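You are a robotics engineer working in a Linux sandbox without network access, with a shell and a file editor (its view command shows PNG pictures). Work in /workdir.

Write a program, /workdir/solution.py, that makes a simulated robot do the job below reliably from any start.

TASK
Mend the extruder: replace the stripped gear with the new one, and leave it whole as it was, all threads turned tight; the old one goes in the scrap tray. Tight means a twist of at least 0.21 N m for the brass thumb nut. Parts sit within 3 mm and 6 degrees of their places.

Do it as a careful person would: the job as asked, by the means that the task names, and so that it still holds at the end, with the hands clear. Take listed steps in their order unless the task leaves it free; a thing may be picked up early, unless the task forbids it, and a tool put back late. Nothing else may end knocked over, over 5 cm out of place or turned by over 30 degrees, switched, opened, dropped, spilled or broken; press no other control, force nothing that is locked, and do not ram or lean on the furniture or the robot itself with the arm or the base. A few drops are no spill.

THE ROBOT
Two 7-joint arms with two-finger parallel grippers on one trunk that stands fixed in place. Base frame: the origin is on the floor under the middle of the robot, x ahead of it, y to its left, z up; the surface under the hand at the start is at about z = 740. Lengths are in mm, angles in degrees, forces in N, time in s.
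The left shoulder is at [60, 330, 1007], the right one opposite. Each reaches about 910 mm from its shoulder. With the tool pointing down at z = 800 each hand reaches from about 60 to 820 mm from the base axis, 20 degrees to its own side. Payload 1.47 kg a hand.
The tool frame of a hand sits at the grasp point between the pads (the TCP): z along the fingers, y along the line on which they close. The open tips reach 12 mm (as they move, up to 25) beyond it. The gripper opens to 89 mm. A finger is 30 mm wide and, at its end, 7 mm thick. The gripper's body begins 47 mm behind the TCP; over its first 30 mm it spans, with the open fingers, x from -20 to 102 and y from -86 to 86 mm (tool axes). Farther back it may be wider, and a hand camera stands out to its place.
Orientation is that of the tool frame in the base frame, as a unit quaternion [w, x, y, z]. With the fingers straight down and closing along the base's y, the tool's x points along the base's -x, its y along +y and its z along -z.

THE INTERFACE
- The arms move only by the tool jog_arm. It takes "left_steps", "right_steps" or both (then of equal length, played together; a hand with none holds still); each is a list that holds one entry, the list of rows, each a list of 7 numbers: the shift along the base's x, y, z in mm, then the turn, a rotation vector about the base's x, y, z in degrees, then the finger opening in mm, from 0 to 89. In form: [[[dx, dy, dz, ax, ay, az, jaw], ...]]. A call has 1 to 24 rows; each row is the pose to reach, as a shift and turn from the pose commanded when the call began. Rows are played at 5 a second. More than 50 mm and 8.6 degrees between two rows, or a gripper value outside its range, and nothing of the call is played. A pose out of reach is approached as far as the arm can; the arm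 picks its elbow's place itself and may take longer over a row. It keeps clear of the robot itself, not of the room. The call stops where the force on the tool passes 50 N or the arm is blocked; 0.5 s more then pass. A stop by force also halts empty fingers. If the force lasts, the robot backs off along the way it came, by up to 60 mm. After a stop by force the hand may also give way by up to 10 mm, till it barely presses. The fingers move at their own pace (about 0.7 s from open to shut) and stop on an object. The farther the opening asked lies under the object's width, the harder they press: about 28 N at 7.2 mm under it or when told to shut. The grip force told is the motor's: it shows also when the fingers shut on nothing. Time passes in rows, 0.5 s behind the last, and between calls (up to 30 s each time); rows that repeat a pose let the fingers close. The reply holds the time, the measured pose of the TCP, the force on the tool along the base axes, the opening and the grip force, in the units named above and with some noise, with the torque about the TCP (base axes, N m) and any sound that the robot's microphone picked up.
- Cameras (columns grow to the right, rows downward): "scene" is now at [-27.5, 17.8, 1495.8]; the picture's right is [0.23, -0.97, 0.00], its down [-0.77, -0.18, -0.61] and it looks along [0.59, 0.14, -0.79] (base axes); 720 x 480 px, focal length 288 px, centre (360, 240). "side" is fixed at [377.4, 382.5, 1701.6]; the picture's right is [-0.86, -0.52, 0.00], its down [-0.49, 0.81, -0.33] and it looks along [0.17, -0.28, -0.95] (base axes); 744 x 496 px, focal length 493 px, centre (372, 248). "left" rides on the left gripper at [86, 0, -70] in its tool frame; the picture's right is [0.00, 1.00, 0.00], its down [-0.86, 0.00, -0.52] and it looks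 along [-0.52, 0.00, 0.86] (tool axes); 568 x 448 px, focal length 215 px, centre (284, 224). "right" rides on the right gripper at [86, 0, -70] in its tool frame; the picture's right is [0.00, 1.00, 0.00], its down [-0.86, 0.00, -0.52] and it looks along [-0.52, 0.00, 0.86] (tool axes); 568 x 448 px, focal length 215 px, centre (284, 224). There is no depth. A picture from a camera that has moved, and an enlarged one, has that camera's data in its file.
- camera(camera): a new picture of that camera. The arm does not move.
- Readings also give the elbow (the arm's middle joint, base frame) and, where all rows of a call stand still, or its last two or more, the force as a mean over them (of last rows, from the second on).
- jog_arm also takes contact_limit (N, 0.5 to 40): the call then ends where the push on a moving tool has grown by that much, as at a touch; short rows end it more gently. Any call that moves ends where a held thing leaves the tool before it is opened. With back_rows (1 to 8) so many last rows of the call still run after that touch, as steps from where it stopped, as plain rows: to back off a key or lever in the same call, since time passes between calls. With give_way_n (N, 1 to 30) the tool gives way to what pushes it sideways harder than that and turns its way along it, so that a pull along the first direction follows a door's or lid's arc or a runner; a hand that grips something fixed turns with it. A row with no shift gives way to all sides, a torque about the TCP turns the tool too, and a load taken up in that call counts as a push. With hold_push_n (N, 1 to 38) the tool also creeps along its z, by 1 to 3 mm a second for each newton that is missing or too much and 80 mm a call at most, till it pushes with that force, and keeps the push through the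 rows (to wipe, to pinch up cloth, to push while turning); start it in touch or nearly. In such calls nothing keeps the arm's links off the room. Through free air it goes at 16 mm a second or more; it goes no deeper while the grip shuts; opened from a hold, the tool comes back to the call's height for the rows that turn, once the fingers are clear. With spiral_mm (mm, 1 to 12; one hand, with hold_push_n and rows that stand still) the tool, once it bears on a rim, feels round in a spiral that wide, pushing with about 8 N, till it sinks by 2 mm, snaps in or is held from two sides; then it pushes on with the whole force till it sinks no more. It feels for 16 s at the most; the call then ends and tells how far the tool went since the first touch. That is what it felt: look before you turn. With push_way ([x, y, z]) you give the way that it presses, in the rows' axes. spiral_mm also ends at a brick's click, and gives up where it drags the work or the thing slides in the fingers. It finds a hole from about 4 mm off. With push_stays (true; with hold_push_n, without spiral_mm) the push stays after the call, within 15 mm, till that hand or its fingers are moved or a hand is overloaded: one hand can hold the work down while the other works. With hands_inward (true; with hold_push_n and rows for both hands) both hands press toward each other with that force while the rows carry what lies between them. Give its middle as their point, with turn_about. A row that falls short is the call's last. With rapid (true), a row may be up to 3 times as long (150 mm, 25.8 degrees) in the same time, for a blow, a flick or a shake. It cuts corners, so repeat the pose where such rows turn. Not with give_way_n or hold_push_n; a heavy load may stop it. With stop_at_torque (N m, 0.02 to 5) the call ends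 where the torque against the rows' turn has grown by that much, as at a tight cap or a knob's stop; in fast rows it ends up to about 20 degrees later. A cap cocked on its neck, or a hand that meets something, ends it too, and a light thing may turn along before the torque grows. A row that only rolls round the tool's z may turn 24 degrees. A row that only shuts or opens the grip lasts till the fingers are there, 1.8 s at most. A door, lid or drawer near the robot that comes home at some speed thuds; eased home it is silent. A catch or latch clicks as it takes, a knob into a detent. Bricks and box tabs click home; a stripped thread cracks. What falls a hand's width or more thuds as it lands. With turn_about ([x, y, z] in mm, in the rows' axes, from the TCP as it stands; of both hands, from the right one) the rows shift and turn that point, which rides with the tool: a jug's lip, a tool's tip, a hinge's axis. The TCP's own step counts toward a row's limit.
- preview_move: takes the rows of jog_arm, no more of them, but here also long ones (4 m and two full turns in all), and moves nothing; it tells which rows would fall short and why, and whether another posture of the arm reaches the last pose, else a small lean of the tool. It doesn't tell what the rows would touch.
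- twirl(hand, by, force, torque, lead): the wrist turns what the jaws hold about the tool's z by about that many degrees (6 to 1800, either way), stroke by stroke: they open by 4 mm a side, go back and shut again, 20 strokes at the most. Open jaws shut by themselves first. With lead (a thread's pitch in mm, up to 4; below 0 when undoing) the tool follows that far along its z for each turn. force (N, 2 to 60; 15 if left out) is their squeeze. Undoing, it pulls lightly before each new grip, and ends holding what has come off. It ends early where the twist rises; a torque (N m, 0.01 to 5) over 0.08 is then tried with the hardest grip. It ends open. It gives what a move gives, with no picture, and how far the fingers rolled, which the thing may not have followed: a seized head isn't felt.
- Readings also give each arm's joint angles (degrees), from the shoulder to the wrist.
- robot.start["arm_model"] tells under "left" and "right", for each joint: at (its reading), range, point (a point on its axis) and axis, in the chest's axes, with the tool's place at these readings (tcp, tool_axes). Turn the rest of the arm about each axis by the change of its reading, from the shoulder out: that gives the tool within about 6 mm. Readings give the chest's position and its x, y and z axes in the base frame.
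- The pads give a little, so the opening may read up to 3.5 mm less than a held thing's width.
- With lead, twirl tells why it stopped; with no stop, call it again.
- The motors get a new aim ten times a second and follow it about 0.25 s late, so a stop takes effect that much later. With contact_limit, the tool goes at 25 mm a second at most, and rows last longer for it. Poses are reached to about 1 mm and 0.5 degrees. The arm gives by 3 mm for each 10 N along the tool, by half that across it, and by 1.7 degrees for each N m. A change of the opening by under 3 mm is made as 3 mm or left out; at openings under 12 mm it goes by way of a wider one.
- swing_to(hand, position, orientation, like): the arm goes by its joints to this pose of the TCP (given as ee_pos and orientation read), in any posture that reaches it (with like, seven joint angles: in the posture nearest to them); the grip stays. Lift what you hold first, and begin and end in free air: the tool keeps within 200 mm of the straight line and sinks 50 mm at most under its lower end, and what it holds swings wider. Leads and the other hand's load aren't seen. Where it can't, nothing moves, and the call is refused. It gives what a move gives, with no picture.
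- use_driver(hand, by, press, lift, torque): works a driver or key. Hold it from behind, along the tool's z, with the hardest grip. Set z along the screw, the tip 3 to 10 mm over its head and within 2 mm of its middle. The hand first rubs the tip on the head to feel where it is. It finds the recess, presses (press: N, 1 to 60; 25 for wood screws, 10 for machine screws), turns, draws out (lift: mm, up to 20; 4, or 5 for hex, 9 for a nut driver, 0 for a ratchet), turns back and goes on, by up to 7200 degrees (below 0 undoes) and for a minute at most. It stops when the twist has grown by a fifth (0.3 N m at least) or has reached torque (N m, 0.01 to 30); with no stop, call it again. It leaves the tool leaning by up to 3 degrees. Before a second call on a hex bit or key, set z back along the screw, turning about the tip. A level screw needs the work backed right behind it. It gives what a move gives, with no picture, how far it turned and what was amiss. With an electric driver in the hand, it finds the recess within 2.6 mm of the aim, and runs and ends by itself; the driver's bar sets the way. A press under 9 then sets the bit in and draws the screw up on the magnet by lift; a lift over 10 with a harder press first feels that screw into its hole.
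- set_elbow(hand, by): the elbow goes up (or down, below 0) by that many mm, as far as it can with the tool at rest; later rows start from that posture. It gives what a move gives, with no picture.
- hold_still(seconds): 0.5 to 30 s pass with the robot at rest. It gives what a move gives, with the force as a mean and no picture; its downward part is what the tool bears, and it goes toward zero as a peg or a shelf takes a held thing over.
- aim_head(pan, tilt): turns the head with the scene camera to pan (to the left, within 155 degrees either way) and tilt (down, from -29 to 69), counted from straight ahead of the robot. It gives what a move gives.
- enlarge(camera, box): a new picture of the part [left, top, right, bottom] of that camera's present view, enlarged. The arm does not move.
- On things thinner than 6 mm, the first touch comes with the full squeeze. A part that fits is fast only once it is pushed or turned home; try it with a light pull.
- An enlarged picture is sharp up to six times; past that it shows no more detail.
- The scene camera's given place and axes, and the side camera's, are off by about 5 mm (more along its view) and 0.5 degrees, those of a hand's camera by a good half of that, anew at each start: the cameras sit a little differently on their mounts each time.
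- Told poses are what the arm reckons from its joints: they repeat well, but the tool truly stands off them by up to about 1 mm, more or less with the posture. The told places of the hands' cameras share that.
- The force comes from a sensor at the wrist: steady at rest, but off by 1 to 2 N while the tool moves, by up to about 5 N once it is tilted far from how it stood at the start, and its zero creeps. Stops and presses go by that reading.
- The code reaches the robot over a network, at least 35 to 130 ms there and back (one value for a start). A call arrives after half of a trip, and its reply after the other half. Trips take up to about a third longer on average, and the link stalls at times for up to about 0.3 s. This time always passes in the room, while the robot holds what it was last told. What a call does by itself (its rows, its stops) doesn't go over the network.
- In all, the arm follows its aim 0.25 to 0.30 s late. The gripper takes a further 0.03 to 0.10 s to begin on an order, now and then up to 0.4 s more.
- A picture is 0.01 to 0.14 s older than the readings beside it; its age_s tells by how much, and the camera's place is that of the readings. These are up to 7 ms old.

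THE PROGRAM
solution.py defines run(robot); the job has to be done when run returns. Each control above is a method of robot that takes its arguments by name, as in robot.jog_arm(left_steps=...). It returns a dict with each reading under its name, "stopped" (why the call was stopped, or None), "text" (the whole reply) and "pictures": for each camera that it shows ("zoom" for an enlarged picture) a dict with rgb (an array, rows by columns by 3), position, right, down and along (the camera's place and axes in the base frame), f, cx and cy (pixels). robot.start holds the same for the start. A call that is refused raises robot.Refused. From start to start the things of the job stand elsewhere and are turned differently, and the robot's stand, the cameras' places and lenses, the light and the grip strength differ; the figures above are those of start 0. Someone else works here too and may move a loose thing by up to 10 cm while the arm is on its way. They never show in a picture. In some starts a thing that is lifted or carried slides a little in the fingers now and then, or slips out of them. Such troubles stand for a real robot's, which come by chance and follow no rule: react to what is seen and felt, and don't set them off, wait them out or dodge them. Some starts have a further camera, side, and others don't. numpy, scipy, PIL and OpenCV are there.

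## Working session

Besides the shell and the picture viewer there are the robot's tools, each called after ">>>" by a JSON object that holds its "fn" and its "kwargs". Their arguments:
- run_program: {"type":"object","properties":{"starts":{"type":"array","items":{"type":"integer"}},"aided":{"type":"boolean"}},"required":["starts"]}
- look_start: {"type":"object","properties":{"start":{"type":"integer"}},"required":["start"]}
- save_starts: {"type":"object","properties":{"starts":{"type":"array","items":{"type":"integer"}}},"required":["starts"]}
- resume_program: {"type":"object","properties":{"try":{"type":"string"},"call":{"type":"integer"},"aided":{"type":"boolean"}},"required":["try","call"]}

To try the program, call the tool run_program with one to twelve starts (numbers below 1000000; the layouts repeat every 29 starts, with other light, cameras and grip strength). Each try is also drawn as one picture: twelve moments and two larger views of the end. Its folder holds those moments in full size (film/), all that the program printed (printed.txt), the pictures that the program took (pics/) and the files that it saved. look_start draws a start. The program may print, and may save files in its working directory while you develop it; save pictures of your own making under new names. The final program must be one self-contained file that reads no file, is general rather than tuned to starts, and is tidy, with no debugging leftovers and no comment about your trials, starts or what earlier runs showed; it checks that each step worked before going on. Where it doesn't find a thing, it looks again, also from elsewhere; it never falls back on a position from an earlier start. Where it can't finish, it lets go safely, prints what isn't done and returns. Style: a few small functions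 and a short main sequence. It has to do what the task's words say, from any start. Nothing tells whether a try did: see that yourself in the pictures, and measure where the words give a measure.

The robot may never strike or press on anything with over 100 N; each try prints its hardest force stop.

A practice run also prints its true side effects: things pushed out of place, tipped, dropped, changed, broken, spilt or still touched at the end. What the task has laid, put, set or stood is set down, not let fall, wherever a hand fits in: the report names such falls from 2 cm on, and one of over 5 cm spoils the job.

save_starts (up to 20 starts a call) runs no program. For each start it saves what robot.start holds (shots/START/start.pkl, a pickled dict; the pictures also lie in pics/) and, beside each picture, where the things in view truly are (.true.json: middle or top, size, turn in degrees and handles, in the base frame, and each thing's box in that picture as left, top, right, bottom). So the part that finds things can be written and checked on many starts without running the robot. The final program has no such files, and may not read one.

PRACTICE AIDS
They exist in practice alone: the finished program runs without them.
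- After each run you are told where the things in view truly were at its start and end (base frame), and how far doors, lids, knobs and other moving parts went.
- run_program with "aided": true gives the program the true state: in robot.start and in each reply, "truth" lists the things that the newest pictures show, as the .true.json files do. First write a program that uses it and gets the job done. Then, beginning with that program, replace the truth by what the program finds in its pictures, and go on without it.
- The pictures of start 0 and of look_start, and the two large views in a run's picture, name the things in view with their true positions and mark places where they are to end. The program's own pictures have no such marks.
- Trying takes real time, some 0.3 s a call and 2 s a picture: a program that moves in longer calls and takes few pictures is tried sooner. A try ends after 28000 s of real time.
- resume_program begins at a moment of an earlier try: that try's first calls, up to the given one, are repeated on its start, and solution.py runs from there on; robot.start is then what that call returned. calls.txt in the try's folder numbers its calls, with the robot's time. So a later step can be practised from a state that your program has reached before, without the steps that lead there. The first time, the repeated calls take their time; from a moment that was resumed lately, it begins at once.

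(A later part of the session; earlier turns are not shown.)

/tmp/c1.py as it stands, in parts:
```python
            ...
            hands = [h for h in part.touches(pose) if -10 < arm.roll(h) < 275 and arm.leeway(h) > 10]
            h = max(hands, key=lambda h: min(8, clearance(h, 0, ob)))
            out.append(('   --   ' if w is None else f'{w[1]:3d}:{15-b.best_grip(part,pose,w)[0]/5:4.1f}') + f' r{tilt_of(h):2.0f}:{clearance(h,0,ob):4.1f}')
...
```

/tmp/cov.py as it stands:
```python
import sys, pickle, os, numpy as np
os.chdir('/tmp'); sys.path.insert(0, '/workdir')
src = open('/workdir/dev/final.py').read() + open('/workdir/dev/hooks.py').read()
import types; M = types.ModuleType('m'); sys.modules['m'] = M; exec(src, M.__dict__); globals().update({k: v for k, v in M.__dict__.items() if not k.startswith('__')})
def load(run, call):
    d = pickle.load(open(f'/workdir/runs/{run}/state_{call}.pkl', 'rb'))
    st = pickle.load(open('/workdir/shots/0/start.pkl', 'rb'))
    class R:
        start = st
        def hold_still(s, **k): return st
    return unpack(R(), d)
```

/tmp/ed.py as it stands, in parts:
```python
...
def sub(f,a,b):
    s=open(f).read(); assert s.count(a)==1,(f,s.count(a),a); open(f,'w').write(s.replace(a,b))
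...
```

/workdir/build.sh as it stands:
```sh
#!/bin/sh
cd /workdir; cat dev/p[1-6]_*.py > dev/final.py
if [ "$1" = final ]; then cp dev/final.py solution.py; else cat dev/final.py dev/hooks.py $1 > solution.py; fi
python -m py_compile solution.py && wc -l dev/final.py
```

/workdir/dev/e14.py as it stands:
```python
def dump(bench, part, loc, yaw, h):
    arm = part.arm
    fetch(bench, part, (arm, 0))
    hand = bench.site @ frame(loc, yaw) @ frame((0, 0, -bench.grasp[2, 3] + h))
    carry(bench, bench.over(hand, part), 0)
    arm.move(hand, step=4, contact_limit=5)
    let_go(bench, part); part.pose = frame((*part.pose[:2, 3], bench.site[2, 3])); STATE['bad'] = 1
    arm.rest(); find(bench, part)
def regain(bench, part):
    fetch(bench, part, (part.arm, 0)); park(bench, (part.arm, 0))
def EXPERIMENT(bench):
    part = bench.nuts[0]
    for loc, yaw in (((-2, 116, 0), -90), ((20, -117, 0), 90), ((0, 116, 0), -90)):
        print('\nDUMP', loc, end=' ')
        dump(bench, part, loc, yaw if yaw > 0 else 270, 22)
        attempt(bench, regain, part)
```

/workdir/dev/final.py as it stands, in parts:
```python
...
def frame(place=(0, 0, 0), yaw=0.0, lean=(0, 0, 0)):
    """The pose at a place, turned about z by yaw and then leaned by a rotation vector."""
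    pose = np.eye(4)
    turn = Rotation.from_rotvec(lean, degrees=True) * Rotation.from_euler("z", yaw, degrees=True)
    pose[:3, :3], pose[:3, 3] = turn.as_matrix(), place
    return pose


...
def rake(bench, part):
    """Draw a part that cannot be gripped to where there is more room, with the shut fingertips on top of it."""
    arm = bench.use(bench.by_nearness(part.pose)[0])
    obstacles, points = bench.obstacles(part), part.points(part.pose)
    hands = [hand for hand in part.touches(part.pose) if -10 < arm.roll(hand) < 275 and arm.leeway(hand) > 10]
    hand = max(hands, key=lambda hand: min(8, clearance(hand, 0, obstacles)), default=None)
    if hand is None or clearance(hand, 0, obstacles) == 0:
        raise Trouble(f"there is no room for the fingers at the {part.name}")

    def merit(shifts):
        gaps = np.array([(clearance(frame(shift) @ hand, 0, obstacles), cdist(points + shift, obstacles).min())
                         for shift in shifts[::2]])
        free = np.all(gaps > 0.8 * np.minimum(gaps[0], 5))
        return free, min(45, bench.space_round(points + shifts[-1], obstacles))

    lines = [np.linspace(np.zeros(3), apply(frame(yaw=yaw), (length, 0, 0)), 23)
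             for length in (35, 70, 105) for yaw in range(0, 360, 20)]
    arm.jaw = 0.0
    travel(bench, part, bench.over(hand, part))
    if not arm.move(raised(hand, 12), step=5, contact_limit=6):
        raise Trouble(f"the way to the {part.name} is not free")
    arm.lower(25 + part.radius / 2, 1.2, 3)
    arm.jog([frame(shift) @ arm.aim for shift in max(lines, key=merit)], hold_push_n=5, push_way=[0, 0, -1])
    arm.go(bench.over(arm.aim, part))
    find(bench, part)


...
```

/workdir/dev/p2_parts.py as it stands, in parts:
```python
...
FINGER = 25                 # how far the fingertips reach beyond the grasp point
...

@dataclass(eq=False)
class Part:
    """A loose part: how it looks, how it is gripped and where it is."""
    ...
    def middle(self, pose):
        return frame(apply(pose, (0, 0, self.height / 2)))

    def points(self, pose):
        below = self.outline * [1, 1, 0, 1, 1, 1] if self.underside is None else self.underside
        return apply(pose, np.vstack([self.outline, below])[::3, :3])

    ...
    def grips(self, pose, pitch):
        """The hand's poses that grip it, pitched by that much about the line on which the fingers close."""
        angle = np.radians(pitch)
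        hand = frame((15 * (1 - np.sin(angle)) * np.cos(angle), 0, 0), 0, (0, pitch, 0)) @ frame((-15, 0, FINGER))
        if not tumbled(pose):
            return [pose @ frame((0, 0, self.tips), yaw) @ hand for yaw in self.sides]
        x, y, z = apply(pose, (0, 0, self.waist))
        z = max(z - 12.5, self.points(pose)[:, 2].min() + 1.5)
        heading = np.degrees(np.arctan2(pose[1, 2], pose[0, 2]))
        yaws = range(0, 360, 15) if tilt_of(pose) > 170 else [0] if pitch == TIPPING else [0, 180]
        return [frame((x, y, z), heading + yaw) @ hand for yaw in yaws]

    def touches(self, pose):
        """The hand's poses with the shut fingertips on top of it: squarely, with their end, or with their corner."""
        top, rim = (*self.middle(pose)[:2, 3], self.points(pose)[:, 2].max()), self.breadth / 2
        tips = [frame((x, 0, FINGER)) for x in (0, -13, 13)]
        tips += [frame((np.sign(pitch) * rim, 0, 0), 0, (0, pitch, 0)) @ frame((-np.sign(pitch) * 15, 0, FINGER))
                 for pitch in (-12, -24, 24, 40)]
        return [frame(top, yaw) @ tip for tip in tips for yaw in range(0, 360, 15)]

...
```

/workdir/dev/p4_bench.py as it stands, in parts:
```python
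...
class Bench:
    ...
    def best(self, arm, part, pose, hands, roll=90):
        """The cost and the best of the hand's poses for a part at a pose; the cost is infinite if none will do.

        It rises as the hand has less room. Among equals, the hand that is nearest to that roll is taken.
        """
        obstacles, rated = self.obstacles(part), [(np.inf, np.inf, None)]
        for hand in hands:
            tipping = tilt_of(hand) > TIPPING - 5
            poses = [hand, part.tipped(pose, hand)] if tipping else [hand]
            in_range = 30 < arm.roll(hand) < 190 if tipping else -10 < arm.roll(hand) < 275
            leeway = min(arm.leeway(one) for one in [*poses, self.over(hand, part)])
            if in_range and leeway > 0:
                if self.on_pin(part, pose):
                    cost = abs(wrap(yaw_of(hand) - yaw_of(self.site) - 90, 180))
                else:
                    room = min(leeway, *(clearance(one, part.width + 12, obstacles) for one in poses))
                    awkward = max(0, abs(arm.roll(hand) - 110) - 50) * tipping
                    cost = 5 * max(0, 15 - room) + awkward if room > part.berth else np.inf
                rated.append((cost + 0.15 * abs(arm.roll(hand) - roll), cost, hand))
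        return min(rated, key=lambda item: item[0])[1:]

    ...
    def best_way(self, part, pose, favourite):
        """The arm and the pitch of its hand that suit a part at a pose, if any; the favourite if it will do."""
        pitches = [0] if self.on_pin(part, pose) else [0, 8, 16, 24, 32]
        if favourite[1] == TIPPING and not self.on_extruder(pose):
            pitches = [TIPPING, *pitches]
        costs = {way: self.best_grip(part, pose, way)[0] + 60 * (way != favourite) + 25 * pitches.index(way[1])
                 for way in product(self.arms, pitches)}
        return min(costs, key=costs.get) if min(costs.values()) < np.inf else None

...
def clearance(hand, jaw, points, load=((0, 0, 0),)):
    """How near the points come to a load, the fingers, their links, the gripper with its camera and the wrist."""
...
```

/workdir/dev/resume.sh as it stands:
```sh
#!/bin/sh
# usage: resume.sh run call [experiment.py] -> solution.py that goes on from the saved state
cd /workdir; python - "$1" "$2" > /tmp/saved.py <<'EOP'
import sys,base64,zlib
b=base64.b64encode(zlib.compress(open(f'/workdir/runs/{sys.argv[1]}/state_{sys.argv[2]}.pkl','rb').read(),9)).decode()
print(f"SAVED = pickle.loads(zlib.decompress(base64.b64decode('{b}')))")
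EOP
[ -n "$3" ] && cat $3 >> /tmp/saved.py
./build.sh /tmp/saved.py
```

```bash
cd /tmp; cat ed.py; python - <<'EOF'
from ed import *
sub(p2, """        angle = np.radians(pitch)
        hand = frame((15 * (1 - np.sin(angle)) * np.cos(angle), 0, 0), 0, (0, pitch, 0)) @ frame((-15, 0, FINGER))
""", """        hand = on_corner(np.copysign(15, pitch) * (1 - np.sin(np.radians(pitch))) * np.cos(np.radians(pitch)), pitch)
""")
sub(p2, """        top, rim = (*self.middle(pose)[:2, 3], self.points(pose)[:, 2].max()), self.breadth / 2
        tips = [frame((x, 0, FINGER)) for x in (0, -13, 13)]
        tips += [frame((np.sign(pitch) * rim, 0, 0), 0, (0, pitch, 0)) @ frame((-np.sign(pitch) * 15, 0, FINGER))
                 for pitch in (-12, -24, 24, 40)]
""", """        top = *self.middle(pose)[:2, 3], self.points(pose)[:, 2].max()
        tips = [frame((x, 0, FINGER)) for x in (0, -13, 13)]
        tips += [on_corner(np.sign(pitch) * share * self.breadth, pitch)
                 for share in (0, 0.25, 0.5) for pitch in (-12, -24, 24, -36, 40)]
""")
sub(p2, """@dataclass(eq=False)
class Part:""", '''def on_corner(x, pitch):
    """The pose of a pitched hand whose fingertips have their lowest corner at that x."""
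    return frame((x, 0, 0), 0, (0, pitch, 0)) @ frame((-np.copysign(15, pitch), 0, FINGER))


@dataclass(eq=False)
class Part:''')
sub(p4, "[0, 8, 16, 24, 32]", "[0, 8, -12, 16, 24, -18, 32]")
sub(p5, "min(8, clearance(hand, 0, obstacles)), default=None)", "min(4, clearance(hand, 0, obstacles)), default=None)")
EOF
cd /workdir; ./build.sh final; sed -i 's/min(8, clear/min(4, clear/' /tmp/c1.py; time python /tmp/c1.py; grep -i -A12 'nut' runs/040_start2001/printed.txt | head -30; ls runs/040_start2001 runs/041_start2001
```

```text
p1,p2,p3,p4,p5=[f'/workdir/dev/{x}.py' for x in('p1_vision','p2_parts','p3_arm','p4_bench','p5_hands')]
def sub(f,a,b):
    s=open(f).read(); assert s.count(a)==1,(f,s.count(a),a); open(f,'w').write(s.replace(a,b))
def between(f,a,b,new):
    s=open(f).read(); i=s.index(a); j=s.index(b,i) if b else len(s); open(f,'w').write(s[:i]+new+s[j:])
1113 dev/final.py
second thumb nut
(0, 115, 0)      -12: 4.2 r36: 4.9 | -12: 4.8 r36: 4.9 | -12: 2.4 r 0: 4.3 |    --    r 0: 4.3
(25, 115, 0)     -12: 4.2 r36: 5.3 | -12: 4.8 r36: 5.3 | -12: 2.4 r 0: 5.2 |    --    r 0: 5.2
(0, -115, 0)     -12: 4.2 r40: 4.2 | -12: 4.8 r40: 4.2 | -12: 7.3 r 0:11.0 |    --    r 0:11.0
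(0, -122, 0)     -12:11.0 r 0: 4.8 | -12:11.7 r 0: 4.8 | -12:14.1 r 0: 9.7 |    --    r 0: 9.7
(65, 0, 0)       -12: 4.2 r 0: 9.0 | -12: 4.8 r 0: 9.0 |    --    r 0: 6.9 |   0: 2.5 r 0: 6.9
(-65, 0, 0)      -12: 4.2 r 0:13.0 | -12: 4.8 r 0:13.0 |    --    r 0:10.7 | -12: 2.4 r 0:10.7
(65, 73, 0)      -12: 4.2 r 0: 5.9 | -12: 4.8 r 0: 5.9 |    --    r 0: 6.8 |   0: 2.5 r 0: 6.8
(-65, 73, 0)     -12: 4.2 r 0:13.0 | -12: 4.8 r 0:13.0 |    --    r 0: 7.0 | -12: 2.4 r 0: 7.0
(-72, 40, 0)       0: 5.8 r 0: 7.0 |   0: 5.8 r 0: 7.0 |    --    r 0:10.0 |   0: 3.3 r 0:10.0
(45, 73, 15)     -12: 6.3 r 0: 9.0 | -12: 4.1 r 0: 9.0 |    --    r 0: 5.6 | -12: 4.6 r 0: 5.6
(-45, -40, 15)   -12: 6.3 r 0:10.0 | -12: 4.1 r 0:10.0 |    --    r 0:13.0 | -12: 3.6 r 0:13.0
(-45, -73, 15)   -12: 6.3 r 0:10.0 | -12: 4.1 r 0:10.0 |    --    r 0:13.0 | -12: 3.6 r 0:13.0
bushing
(0, 108, 0)      -18: 0.0 r40: 2.5 | -18: 0.0 r40: 2.5 | -18: 0.0 r40: 3.1 |    --    r40: 3.2
(25, 108, 0)     -18: 0.0 r40: 2.5 | -18: 0.0 r40: 2.5 | -18: 0.0 r40: 3.1 |    --    r40: 3.2
(0, -108, 0)     -18: 0.0 r40: 2.5 | -18: 0.0 r40: 2.5 | -18: 0.0 r40: 3.1 |    --    r40: 3.2
(0, -115, 0)     -12: 5.3 r40: 4.6 | -12: 5.3 r40: 4.6 | -12: 5.3 r40: 4.5 |    --    r40: 4.6
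(58, 0, 0)       -18: 0.0 r 0: 4.7 | -18: 0.0 r 0: 4.7 |    --    r 0: 4.7 | -18: 0.0 r 0: 4.7
(-58, 0, 0)      -18: 0.0 r 0: 6.5 | -18: 0.0 r 0: 6.5 |    --    r 0: 6.5 | -18: 0.0 r 0: 6.5
(58, 73, 0)      -18: 0.0 r 0: 4.5 | -18: 0.0 r 0: 4.5 |    --    r 0: 4.5 | -18: 0.0 r 0: 4.5
(-58, 73, 0)     -18: 0.0 r 0: 6.5 | -18: 0.0 r 0: 6.5 |    --    r 0: 6.5 | -18: 0.0 r 0: 6.5
(-65, 40, 0)       0: 0.5 r 0:13.5 |   0: 0.5 r 0:13.5 |    --    r 0:13.5 |   0: 0.5 r 0:13.5
(38, 73, 15)     -12: 0.5 r 0: 3.5 | -12: 0.5 r 0: 3.5 |    --    r 0: 3.5 | -12: 0.5 r 0: 3.5
(-38, -40, 15)   -12: 0.5 r 0: 3.5 | -12: 0.5 r 0: 3.5 |    --    r 0: 3.5 | -12: 0.5 r 0: 3.5
(-38, -73, 15)   -12: 0.5 r 0: 3.5 | -12: 0.5 r 0: 3.5 |    --    r 0: 3.5 | -12: 0.5 r 0: 3.5
drive gear
(0, 126, 0)      -12:10.6 r 0: 5.0 | -12: 8.9 r 0: 5.0
(25, 126, 0)       0: 1.4 r 0: 5.0 | -12:15.0 r 0: 5.0
(0, -126, 0)     -12:15.0 r 0: 5.0 | -12:15.0 r 0: 5.0
(0, -133, 0)       0: 3.6 r 0: 6.2 | -12:15.0 r 0: 6.2
(76, 0, 0)         0:11.9 r 0: 4.8 |   0:11.9 r 0: 4.8
(-76, 0, 0)        0:11.9 r 0:13.8 |   0:11.9 r 0:13.8
(76, 73, 0)        0:11.8 r 0: 4.8 |   0:11.8 r 0: 4.8
(-76, 73, 0)       0:11.8 r 0:13.8 |   0:11.8 r 0:13.8
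(-83, 40, 0)       0:15.0 r 0:20.1 |   0:15.0 r 0:20.1
new gear
(0, 126, 0)      -12: 4.4 r 0: 9.0 | -12: 9.7 r 0: 9.0
(25, 126, 0)       0: 1.5 r 0: 5.6 | -12:15.0 r 0: 5.6
(0, -126, 0)     -12: 9.5 r 0: 9.0 | -12:15.0 r 0: 9.0
(0, -133, 0)       0: 1.8 r 0: 9.7 | -12:15.0 r 0: 9.7
(76, 0, 0)         0: 5.4 r 0: 4.8 |   0:11.9 r 0: 4.8
(-76, 0, 0)        0: 5.4 r 0:16.2 |   0:11.9 r 0:16.2
(76, 73, 0)        0: 5.3 r 0: 4.8 |   0:11.8 r 0: 4.8
(-76, 73, 0)       0: 5.3 r 0:16.2 |   0:11.8 r 0:16.2
(-83, 40, 0)       0:11.3 r 0:21.8 |   0:15.0 r 0:21.8
Looking for the first thumb nut anew, as the left arm was stopped (stopped in row 12 (left hand): the held thing left the tool; the commanded pose is now the measured one).
Looking for the first thumb nut anew, as the left arm was stopped (stopped in row 16 (left hand): the force on the tool passed its limit at 50 N (the readings are from after the stop); the commanded pose is now the measured one).
Looking for the first thumb nut anew, as the left arm was stopped (stopped in row 8 (left hand): the force on the tool passed its limit at 50 N (the readings are from after the stop); the commanded pose is now the measured one).
Looking for the first thumb nut anew, as the left arm was stopped (stopped in row 8 (left hand): the force on the tool passed its limit at 50 N (the readings are from after the stop); the commanded pose is now the measured one).
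Looking for the first thumb nut anew, as the left arm was stopped (stopped in row 8 (left hand): the force on the tool passed its limit at 50 N (the readings are from after the stop); the commanded pose is now the measured one).
Looking for the first thumb nut anew, as the left arm was stopped (stopped in row 8 (left hand): the force on the tool passed its limit at 50 N (the readings are from after the stop); the commanded pose is now the measured one).
Looking for the first thumb nut anew, as the left arm was stopped (stopped in row 8 (left hand): the force on the tool passed its limit at 50 N (the readings are from after the stop); the commanded pose is now the measured one).
Stopped, as the left arm was stopped (stopped in row 8 (left hand): the force on the tool passed its limit at 53 N (the readings are from after the stop); the commanded pose is now the measured one). Not done: screw on the first thumb nut; screw on the second thumb nut
runs/040_start2001:
calls.txt
film
film.png
pics
printed.txt
solution.py

runs/041_start2001:
calls.txt
film
film.png
log.txt
pics
printed.txt
solution.py
real	1m4.222s
user	1m4.137s
sys	0m0.152s
```

```bash
cd /tmp; python - <<'EOF'
from ed import *
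sub(p4, "if room > part.berth else", "if room > 1 + part.berth else")
EOF
cd /workdir; dev/resume.sh 033_start58 243 dev/e14.py
```

```text
1113 dev/final.py
```

>>> {"fn": "resume_program", "kwargs": {"try": "033_start58", "call": 243, "aided": true}}

```text
start 58: the program ran to its end; ended at 1120 s after 123 calls; force stops 0; side effects: none; picture: runs/043_start58/film.png
truly, at the start (base frame, mm): new gear middle [527.0, 336.0, 753.0], turned -160.0 degrees; large drive gear middle [533.0, 59.0, 828.0], turned -90.0 degrees; gear bridge middle [533.0, 90.0, 844.0], turned -90.0 degrees; brass thumb nut middle [533.0, 163.0, 855.0], turned -90.0 degrees; brass thumb nut middle [533.0, 17.0, 855.0], turned -90.0 degrees; stripped gear middle [533.0, 96.0, 818.0], turned -90.0 degrees; scrap tray top [588.0, -135.0, 744.0], turned -90.0 degrees; scrap tray middle [588.0, -135.0, 751.0], turned -90.0 degrees
truly, at the end (base frame, mm): new gear middle [533.0, 96.0, 818.0], turned -150.0 degrees; large drive gear middle [533.0, 59.0, 828.0], turned -90.0 degrees; gear bridge middle [533.0, 89.0, 844.0], turned -90.0 degrees; brass thumb nut middle [535.0, 208.0, 747.0], turned -121.0 degrees; brass thumb nut middle [494.0, -115.0, 747.0], turned 93.0 degrees; stripped gear middle [589.0, -135.0, 757.0], turned -30.0 degrees; scrap tray top [588.0, -135.0, 744.0], turned -90.0 degrees; scrap tray middle [588.0, -135.0, 751.0], turned -90.0 degrees

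DUMP (-2, 116, 0)   at [ -1. 117.   7.] 0

DUMP (20, -117, 0)   at [  21. -117.    8.] 0

DUMP (0, 116, 0)   at [  2. 118.   7.] 0
steps done 3
```

```bash
cd /workdir; cut -c1-220 runs/043_start58/log.txt | grep -v recognise | tail -70
```

```text
[295  941.2]   see first thumb nut 0.95 [538.8 246.4 740.6] yaw -0.9 tilt 0.0 moved [-0.1  0.3  0. ] | true [539.0, 247.0] 740.0 yaw -153.0 tilt 0
[296  942.6]    jog_arm left {'contact_limit': 6} [538.8 246.  780.3] F [ 0.2 -0.4  0.9] T [0.09, 0.04, -0.01] gap 40.0 0.1 q [-41, 33, 53, 123, -39, 43, 112] []
[297  944.6]    jog_arm left {'contact_limit': 5} [538.5 246.4 770. ] F [ 0.2 -0.4  0.5] T [0.08, 0.04, 0.01] gap 40.0 0.0 q [-40, 34, 51, 123, -41, 42, 112] []
[298  946.4]    jog_arm left {} [538.5 246.4 770.1] F [ 0.3 -0.4  0.6] T [0.07, 0.06, 0.01] gap 27.3 27.4 q [-40, 34, 51, 123, -41, 42, 112] []
[299  952.6]    jog_arm left {} [544.4 145.2 897.5] F [ 0.1 -0.2  0.2] T [0.04, 0.02, 0.0] gap 27.3 27.9 q [-41, 34, 72, 110, -37, 64, 60] []
[300  958.0]    jog_arm left {} [551.7   2.4 898.3] F [0.  0.  0.4] T [0.01, 0.01, -0.01] gap 27.3 27.4 q [-16, 53, 74, 89, -52, 78, -9] []
[301  960.1]    jog_arm left {} [552.6 -27.3 897.6] F [0.  0.  0.5] T [0.02, 0.01, 0.0] gap 27.3 28.0 q [-11, 57, 74, 84, -55, 81, -25] []
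[302  965.5]    jog_arm left {'contact_limit': 5} [553.6 -27.4 803.7] F [-0.1  0.   0.3] T [0.03, 0.02, 0.0] gap 27.3 27.2 q [-10, 63, 68, 88, -61, 72, -22] []
[303  966.9]    jog_arm left {'contact_limit': 5} [553.5 -27.  791.9] F [ 0.3 -0.4  0.2] T [0.07, 0.06, -0.01] gap 27.3 27.3 q [-10, 65, 68, 88, -63, 71, -22] []
[304  968.2]    jog_arm left {} [553.5 -27.  791.9] F [ 0.2 -0.2  0.9] T [0.03, 0.05, 0.0] gap 39.1 0.0 q [-10, 65, 68, 88, -62, 71, -22] []
[305  969.6]    jog_arm left {} [553.5 -26.8 898.8] F [ 0.1 -0.5  0.7] T [0.08, 0.04, -0.01] gap 39.1 0.0 q [-11, 57, 75, 83, -55, 81, -25] []
[306  973.4]    jog_arm left {} [ 329.8  480.  1060.1] F [-0.1 -0.4  0.6] T [0.07, 0.0, -0.01] gap 39.1 0.1 q [-113, 77, 136, 126, -49, 116, -62] []
[307  974.3]    swing_to left {} [ 329.8  480.2 1060.2] F [ 0.2 -0.1  0.5] T [0.03, 0.04, -0.01] gap 39.1 0.0 q [-111, 79, 137, 126, -50, 118, -60] []
[307  974.3] find first thumb nut
[308  975.9]    jog_arm left {} [ 329.9  480.1 1060.3] F [ 0.  -0.2  0.6] T [0.04, 0.01, -0.01] gap 88.7 0.1 q [-111, 79, 137, 125, -50, 118, -60] []
[309  976.7]    swing_to left {} [ 329.9  480.  1060.3] F [ 0.2 -0.3  0.8] T [0.06, 0.05, -0.01] gap 88.7 0.1 q [-111, 79, 137, 125, -50, 118, -60] []
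[310  981.5]    jog_arm right {} [447.1  55.5 909. ] F [0.3 0.4 0.4] T [-0.03, 0.03, -0.04] gap 88.4 0.0 q [-16, 56, 86, 100, -57, 81, -55] []
[312  983.7]    jog_arm right {} [538.4  94.3 908.2] F [0.2 0.6 0.6] T [-0.08, 0.02, -0.02] gap 88.4 0.1 q [3, 58, 71, 72, -54, 84, -23] []
[314  991.2]    jog_arm right {} [408.7 -36.6 908.8] F [0.2 0.4 0.4] T [-0.03, 0.0, -0.03] gap 88.4 0.1 q [-38, 61, 100, 120, -60, 83, -97] []
[315  991.2] spots first thumb nut
[316 1001.4]    jog_arm right {} [ 538.1 -171.9 1040.6] F [0.3 0.4 0.5] T [-0.07, 0.02, -0.02] gap 88.4 0.0 q [-63, 57, 106, 104, -40, 80, -43] []
[318 1003.9]    jog_arm right {} [ 402.9  -36.2 1040.6] F [0.6 0.2 0.4] T [-0.03, 0.06, 0.0] gap 88.4 0.0 q [-44, 59, 110, 107, -36, 88, -64] []
[320 1006.6]    jog_arm right {} [ 538.4   61.2 1041.1] F [0.3 0.8 0.6] T [-0.12, 0.02, -0.02] gap 88.4 0.0 q [-21, 50, 86, 84, -40, 74, -29] []
[321 1006.6]   spots [[556.0, -27.0, 748.0], [502.0, -15.0, 856.0], [553.0, 12.0, 856.0]]
[322 1009.8]    jog_arm right {} [448.9  55.6 908.2] F [0.2 0.3 0.5] T [-0.01, 0.0, -0.03] gap 88.4 0.1 q [-15, 52, 82, 100, -53, 78, -57] []
[324 1012.0]    jog_arm right {} [541.1  94.2 908. ] F [0.1 0.6 0.7] T [-0.07, -0.01, -0.04] gap 88.4 0.1 q [4, 56, 66, 72, -50, 82, -25] []
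[326 1018.8]    jog_arm right {} [411.4 -36.3 908. ] F [0.1 0.3 0.6] T [-0.02, -0.01, -0.03] gap 88.4 0.2 q [-39, 57, 98, 120, -58, 80, -99] []
[328 1025.5]    jog_arm right {} [ 474.1 -187.1  908.1] F [0.2 0.4 0.5] T [-0.04, 0.01, -0.03] gap 88.4 0.1 q [-62, 63, 102, 124, -61, 84, -117] []
[329 1025.5]   TRUE [([554.0, -26.0, 747.0], 0), ([494.0, -115.0, 747.0], 0)]
[329 1025.5] fetch first thumb nut left/0
[329 1025.5] approach first thumb nut left/-12
[330 1036.1]    jog_arm right {} [ 330.  -480.1 1060.6] F [0.2 0.3 0.6] T [-0.01, 0.0, -0.04] gap 88.4 0.0 q [-123, 68, 135, 127, -44, 108, -69] []
[331 1037.3]    swing_to right {} [ 330.4 -479.9 1059.8] F [0.2 0.2 0.4] T [-0.01, 0.01, -0.04] gap 88.4 0.0 q [-110, 79, 137, 125, -50, 119, -60] []
[332 1041.4]    jog_arm left {} [555.3 -35.5 899.8] F [ 0.2 -0.2  1. ] T [0.02, 0.05, 0.0] gap 40.3 0.1 q [5, 58, 66, 67, -55, 95, -21] []
[333 1041.4]   see first thumb nut 0.94 [553.4 -28.1 741.4] yaw -8.3 tilt 0.0 moved [-0.8 -0.6 -0. ] | true [554.0, -26.0] 740.0 yaw 50.0 tilt 0
[334 1046.9]    jog_arm left {'contact_limit': 8} [554.3 -36.7 789.7] F [ 0.1 -0.2  0.5] T [0.03, 0.04, 0.01] gap 40.3 0.0 q [4, 65, 61, 74, -60, 84, -17] []
[335 1046.9]   see first thumb nut 0.82 [553.2 -28.3 741.4] yaw -8.2 tilt 0.0 moved [-0.2 -0.2 -0. ] | true [554.0, -26.0] 740.0 yaw 50.0 tilt 0
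[336 1048.4]    jog_arm left {'contact_limit': 6} [554.4 -36.2 783.3] F [ 0.5 -0.1  0.7] T [0.02, 0.1, 0.01] gap 40.3 0.0 q [4, 66, 62, 74, -61, 84, -16] []
[337 1050.2]    jog_arm left {'contact_limit': 5} [554.3 -36.7 773.6] F [0.  0.  0.8] T [0.01, 0.02, 0.0] gap 40.3 0.0 q [4, 67, 61, 74, -62, 83, -16] []
[338 1052.0]    jog_arm left {} [554.3 -36.7 773.6] F [ 0.2 -0.5  0.8] T [0.07, 0.07, 0.01] gap 27.3 27.6 q [4, 67, 61, 74, -62, 83, -16] []
[338 1052.0] park left/0
[338 1052.0] set_down
[339 1057.7]    jog_arm left {} [464.5 -63.4 800.8] F [ 0.  -0.3  0. ] T [0.05, 0.02, -0.01] gap 27.3 28.0 q [2, 60, 66, 89, -58, 82, -5] []
[340 1059.5]    jog_arm left {'contact_limit': 4} [464.2 -62.9 777.3] F [ 0.2 -0.6  0.4] T [0.06, 0.03, -0.01] gap 27.3 27.4 q [2, 62, 65, 90, -60, 80, -4] []
[341 1061.5]    jog_arm left {'contact_limit': 3} [464.3 -63.5 773.7] F [ 0.1 -0.5  1. ] T [0.06, 0.01, 0.0] gap 27.3 27.5 q [2, 62, 64, 90, -60, 80, -4] ['stopped in row 8 (left hand): CONTACT']
[342 1063.0]    jog_arm left {} [464.3 -63.5 773.7] F [ 0.  -0.3  0.6] T [0.05, 0.02, 0.0] gap 39.1 0.0 q [2, 62, 64, 90, -60, 80, -4] []
[343 1064.6]    jog_arm left {} [464.3 -63.6 901.1] F [ 0.3 -0.4  1.1] T [0.05, 0.05, 0.0] gap 39.1 0.1 q [1, 53, 72, 84, -52, 91, -8] []
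[344 1064.6]   see first thumb nut 0.95 [463.5 -54.2 740.6] yaw -8.2 tilt 0.0 moved [0.3 0.9 0. ] | true [464.0, -53.0] 740.0 yaw 50.0 tilt 0
[344 1064.6] approach first thumb nut left/0
[345 1066.8]    jog_arm left {} [463.4 -54.4 898.2] F [ 0.2 -0.5  0.6] T [0.09, 0.04, -0.02] gap 39.1 0.2 q [-14, 53, 81, 98, -54, 78, -22] []
[346 1066.8]   see first thumb nut 0.94 [463.5 -54.5 740.6] yaw -8.2 tilt 0.0 moved [-0.  -0.2  0. ] | true [464.0, -53.0] 740.0 yaw 50.0 tilt 0
[347 1072.5]    jog_arm left {'contact_limit': 8} [463.6 -54.3 786.2] F [ 0.3 -0.1  0.7] T [0.03, 0.06, -0.02] gap 39.1 0.1 q [-12, 61, 71, 102, -64, 68, -18] []
[348 1072.5]   see first thumb nut 0.91 [463.4 -53.6 740.6] yaw -8.2 tilt 0.0 moved [-0.1  0.9  0. ] | true [464.0, -53.0] 740.0 yaw 50.0 tilt 0
[349 1073.9]    jog_arm left {'contact_limit': 6} [463.7 -53.1 779.4] F [0.2 0.  0.4] T [0.02, 0.03, -0.01] gap 39.1 0.1 q [-11, 62, 70, 103, -64, 67, -18] []
[350 1075.7]    jog_arm left {'contact_limit': 5} [463.1 -53.  770.7] F [ 0.2 -0.3  0.6] T [0.06, 0.04, -0.02] gap 39.1 0.0 q [-11, 62, 69, 103, -65, 66, -17] []
[351 1077.5]    jog_arm left {} [462.9 -53.4 770. ] F [ 0.3 -0.2  0.7] T [0.03, 0.05, -0.02] gap 28.1 27.4 q [-11, 62, 69, 103, -65, 66, -17] []
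[352 1083.5]    jog_arm left {} [489.4  44.3 882.2] F [ 0.3 -0.2  0.2] T [0.03, 0.04, 0.0] gap 28.1 27.8 q [-31, 42, 77, 111, -46, 66, 37] []
[353 1088.9]    jog_arm left {} [526.9 182.9 898.2] F [ 0.2 -0.3  0. ] T [0.07, 0.04, -0.02] gap 28.1 27.9 q [-47, 21, 69, 118, -23, 57, 108] []
[354 1091.0]    jog_arm left {} [533.5 206.2 897.7] F [0.1 0.  0.3] T [0.01, 0.02, -0.01] gap 28.1 27.9 q [-47, 19, 66, 118, -21, 56, 120] []
[355 1096.4]    jog_arm left {'contact_limit': 5} [533.4 205.2 804. ] F [ 0.1 -0.4  0.3] T [0.08, 0.03, -0.02] gap 28.1 27.2 q [-37, 30, 54, 122, -34, 45, 129] []
[356 1097.8]    jog_arm left {'contact_limit': 5} [533.7 205.7 791.8] F [ 0.1 -0.2  0.3] T [0.05, 0.02, -0.02] gap 28.1 27.8 q [-36, 31, 52, 122, -36, 44, 130] []
[357 1099.0]    jog_arm left {} [533.6 205.7 791.8] F [ 0.2 -0.4  0.7] T [0.08, 0.03, -0.01] gap 40.0 0.1 q [-36, 31, 52, 122, -36, 44, 130] []
[358 1100.5]    jog_arm left {} [533.4 205.  898.1] F [0.1 0.  0.4] T [0.0, 0.03, -0.01] gap 40.0 0.0 q [-48, 19, 67, 118, -21, 56, 120] []
[359 1105.7]    jog_arm left {} [ 330.3  480.7 1060.7] F [-0.1 -0.3  0.6] T [0.06, -0.01, -0.02] gap 40.0 0.1 q [-111, 79, 137, 125, -50, 118, -60] []
[360 1106.5]    swing_to left {} [ 330.4  480.6 1060.5] F [ 0.2 -0.5  0.6] T [0.08, 0.04, -0.02] gap 40.0 0.1 q [-111, 79, 137, 125, -50, 118, -60] []
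[360 1106.5] find first thumb nut
[361 1109.6]    jog_arm left {} [426.  116.5 907.7] F [0.2 0.1 0.9] T [0.0, 0.03, -0.01] gap 88.4 0.1 q [-53, 64, 104, 127, -62, 86, -59] []
[363 1111.7]    jog_arm left {} [518.5  79.3 907.7] F [0.1 0.  0.7] T [0.0, 0.01, -0.02] gap 88.4 0.2 q [-37, 57, 90, 106, -58, 81, -24] []
[365 1119.7]    jog_arm left {} [388.7 209.7 907.9] F [ 0.2 -0.1  0.4] T [0.04, 0.05, -0.02] gap 88.4 0.0 q [-72, 77, 114, 140, -64, 95, -108] []
[366 1119.7]   TRUE [([535.0, 208.0, 747.0], 0), ([494.0, -115.0, 747.0], 0)]
```

```bash
cd /workdir; grep approach runs/043_start58/log.txt; cat runs/040_start2002/printed.txt | cut -c1-200; grep -n twirl runs/040_start2002/calls.txt | cut -c1-260 | head -30
```

```text
[244  812.5] approach first thumb nut left/0
[277  897.2] approach first thumb nut left/-12
[291  933.2] approach first thumb nut left/0
[329 1025.5] approach first thumb nut left/-12
[344 1064.6] approach first thumb nut left/0
Looking for the second thumb nut anew, as the second thumb nut does not come off.
The first thumb nut stands a twist of 0.30 N m.
The second thumb nut stands a twist of 0.30 N m.
The extruder is mended.
75:75 218.2 s twirl
80:80 292.0 s twirl
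85:85 323.3 s twirl
99:99 415.3 s twirl
104:104 489.9 s twirl
109:109 572.1 s twirl
113:113 626.0 s twirl
118:118 706.6 s twirl
123:123 788.4 s twirl
128:128 871.6 s twirl
133:133 932.1 s twirl
152:152 1007.5 s twirl
298:298 1360.0 s twirl
302:302 1426.1 s twirl
325:325 1473.6 s twirl
348:348 1572.0 s twirl
352:352 1638.8 s twirl
375:375 1736.9 s twirl
```

```bash
cd /workdir; ls runs/040_start2002/pics | wc -l; ls runs/040_start2002/pics | sed -n '60,125p' | grep png | tr '\n' ' '; sed -n '95,156p' runs/040_start2002/calls.txt | tr '\n' ';'; ./build.sh final; grep -c . solution.py; awk 'length>120' solution.py
```

```text
204
062_zoom.png 064_zoom.png 067_zoom.png 070_zoom.png 072_zoom.png 074_zoom.png 079_zoom.png 081_zoom.png 087_zoom.png 089_zoom.png 095_zoom.png 101_zoom.png 113_zoom.png 115_zoom.png 117_zoom.png 123_zoom.png 129_zoom.png 135_zoom.png 140_zoom.png 146_zoom.png 152_zoom.png 158_zoom.png 164_zoom.png 172_zoom.png 174_zoom.png 176_zoom.png 178_zoom.png 189_zoom.png 191_zoom.png 193_zoom.png 204_zoom.png 206_zoom.png 208_zoom.png 95 345.8 s jog_arm;96 345.9 s enlarge;97 347.2 s jog_arm;98 349.0 s jog_arm;99 415.3 s twirl;100 416.3 s jog_arm;101 416.4 s enlarge;102 421.9 s jog_arm;103 423.3 s jog_arm;104 489.9 s twirl;105 490.9 s jog_arm;106 491.0 s enlarge;107 496.5 s jog_arm;108 497.9 s jog_arm;109 572.1 s twirl;110 573.1 s jog_arm;111 573.2 s enlarge;112 574.3 s jog_arm;113 626.0 s twirl;114 627.1 s jog_arm;115 627.2 s enlarge;116 632.6 s jog_arm;117 633.5 s jog_arm;118 706.6 s twirl;119 707.6 s jog_arm;120 707.7 s enlarge;121 713.2 s jog_arm;122 714.6 s jog_arm;123 788.4 s twirl;124 789.4 s jog_arm;125 789.5 s enlarge;126 795.0 s jog_arm;127 796.4 s jog_arm;128 871.6 s twirl;129 872.6 s jog_arm;130 872.7 s enlarge;131 878.3 s jog_arm;132 879.8 s jog_arm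;133 932.1 s twirl;134 933.7 s jog_arm;135 933.8 s enlarge;136 939.3 s jog_arm;137 940.1 s jog_arm;138 941.3 s jog_arm;139 942.3 s jog_arm;140 946.0 s jog_arm;141 949.7 s swing_to;142 953.5 s jog_arm;143 953.6 s enlarge;144 955.7 s jog_arm;145 955.8 s enlarge;146 962.0 s jog_arm;147 962.1 s enlarge;148 963.4 s jog_arm;149 963.5 s enlarge;150 964.8 s jog_arm;151 966.6 s jog_arm;152 1007.5 s twirl;153 1013.3 s jog_arm;154 1015.1 s jog_arm;155 1016.9 s jog_arm;156 1019.3 s jog_arm;1113 dev/final.py
902
```

```bash
cd /workdir; python - <<'EOF'
from PIL import Image
import json
n=['095','101','113','115','117','123','129','135','140','146','152','158']
ims=[Image.open(f'runs/040_start2002/pics/{k}_zoom.png').resize((380,300)) for k in n]
W=Image.new('RGB',(380*4,900))
for i,m in enumerate(ims): W.paste(m,(380*(i%4),300*(i//4)))
W.save('mine/m2002.png')
for k in n:
    j=json.load(open(f'runs/040_start2002/pics/{k}_zoom.json')); print(k,j.get('position'))
EOF
```

```text
095 [536.9, 235.6, 951.7]
101 [514.8, 217.0, 955.7]
113 [501.5, 287.7, 968.6]
115 [581.9, -68.9, 968.6]
117 [585.3, -68.7, 964.8]
123 [524.0, 81.5, 951.5]
129 [525.7, 82.8, 954.7]
135 [575.1, -69.1, 956.6]
140 [553.1, 98.8, 955.9]
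146 [529.1, 85.0, 957.0]
152 [528.5, 84.4, 957.8]
158 [528.7, 84.7, 957.4]
```

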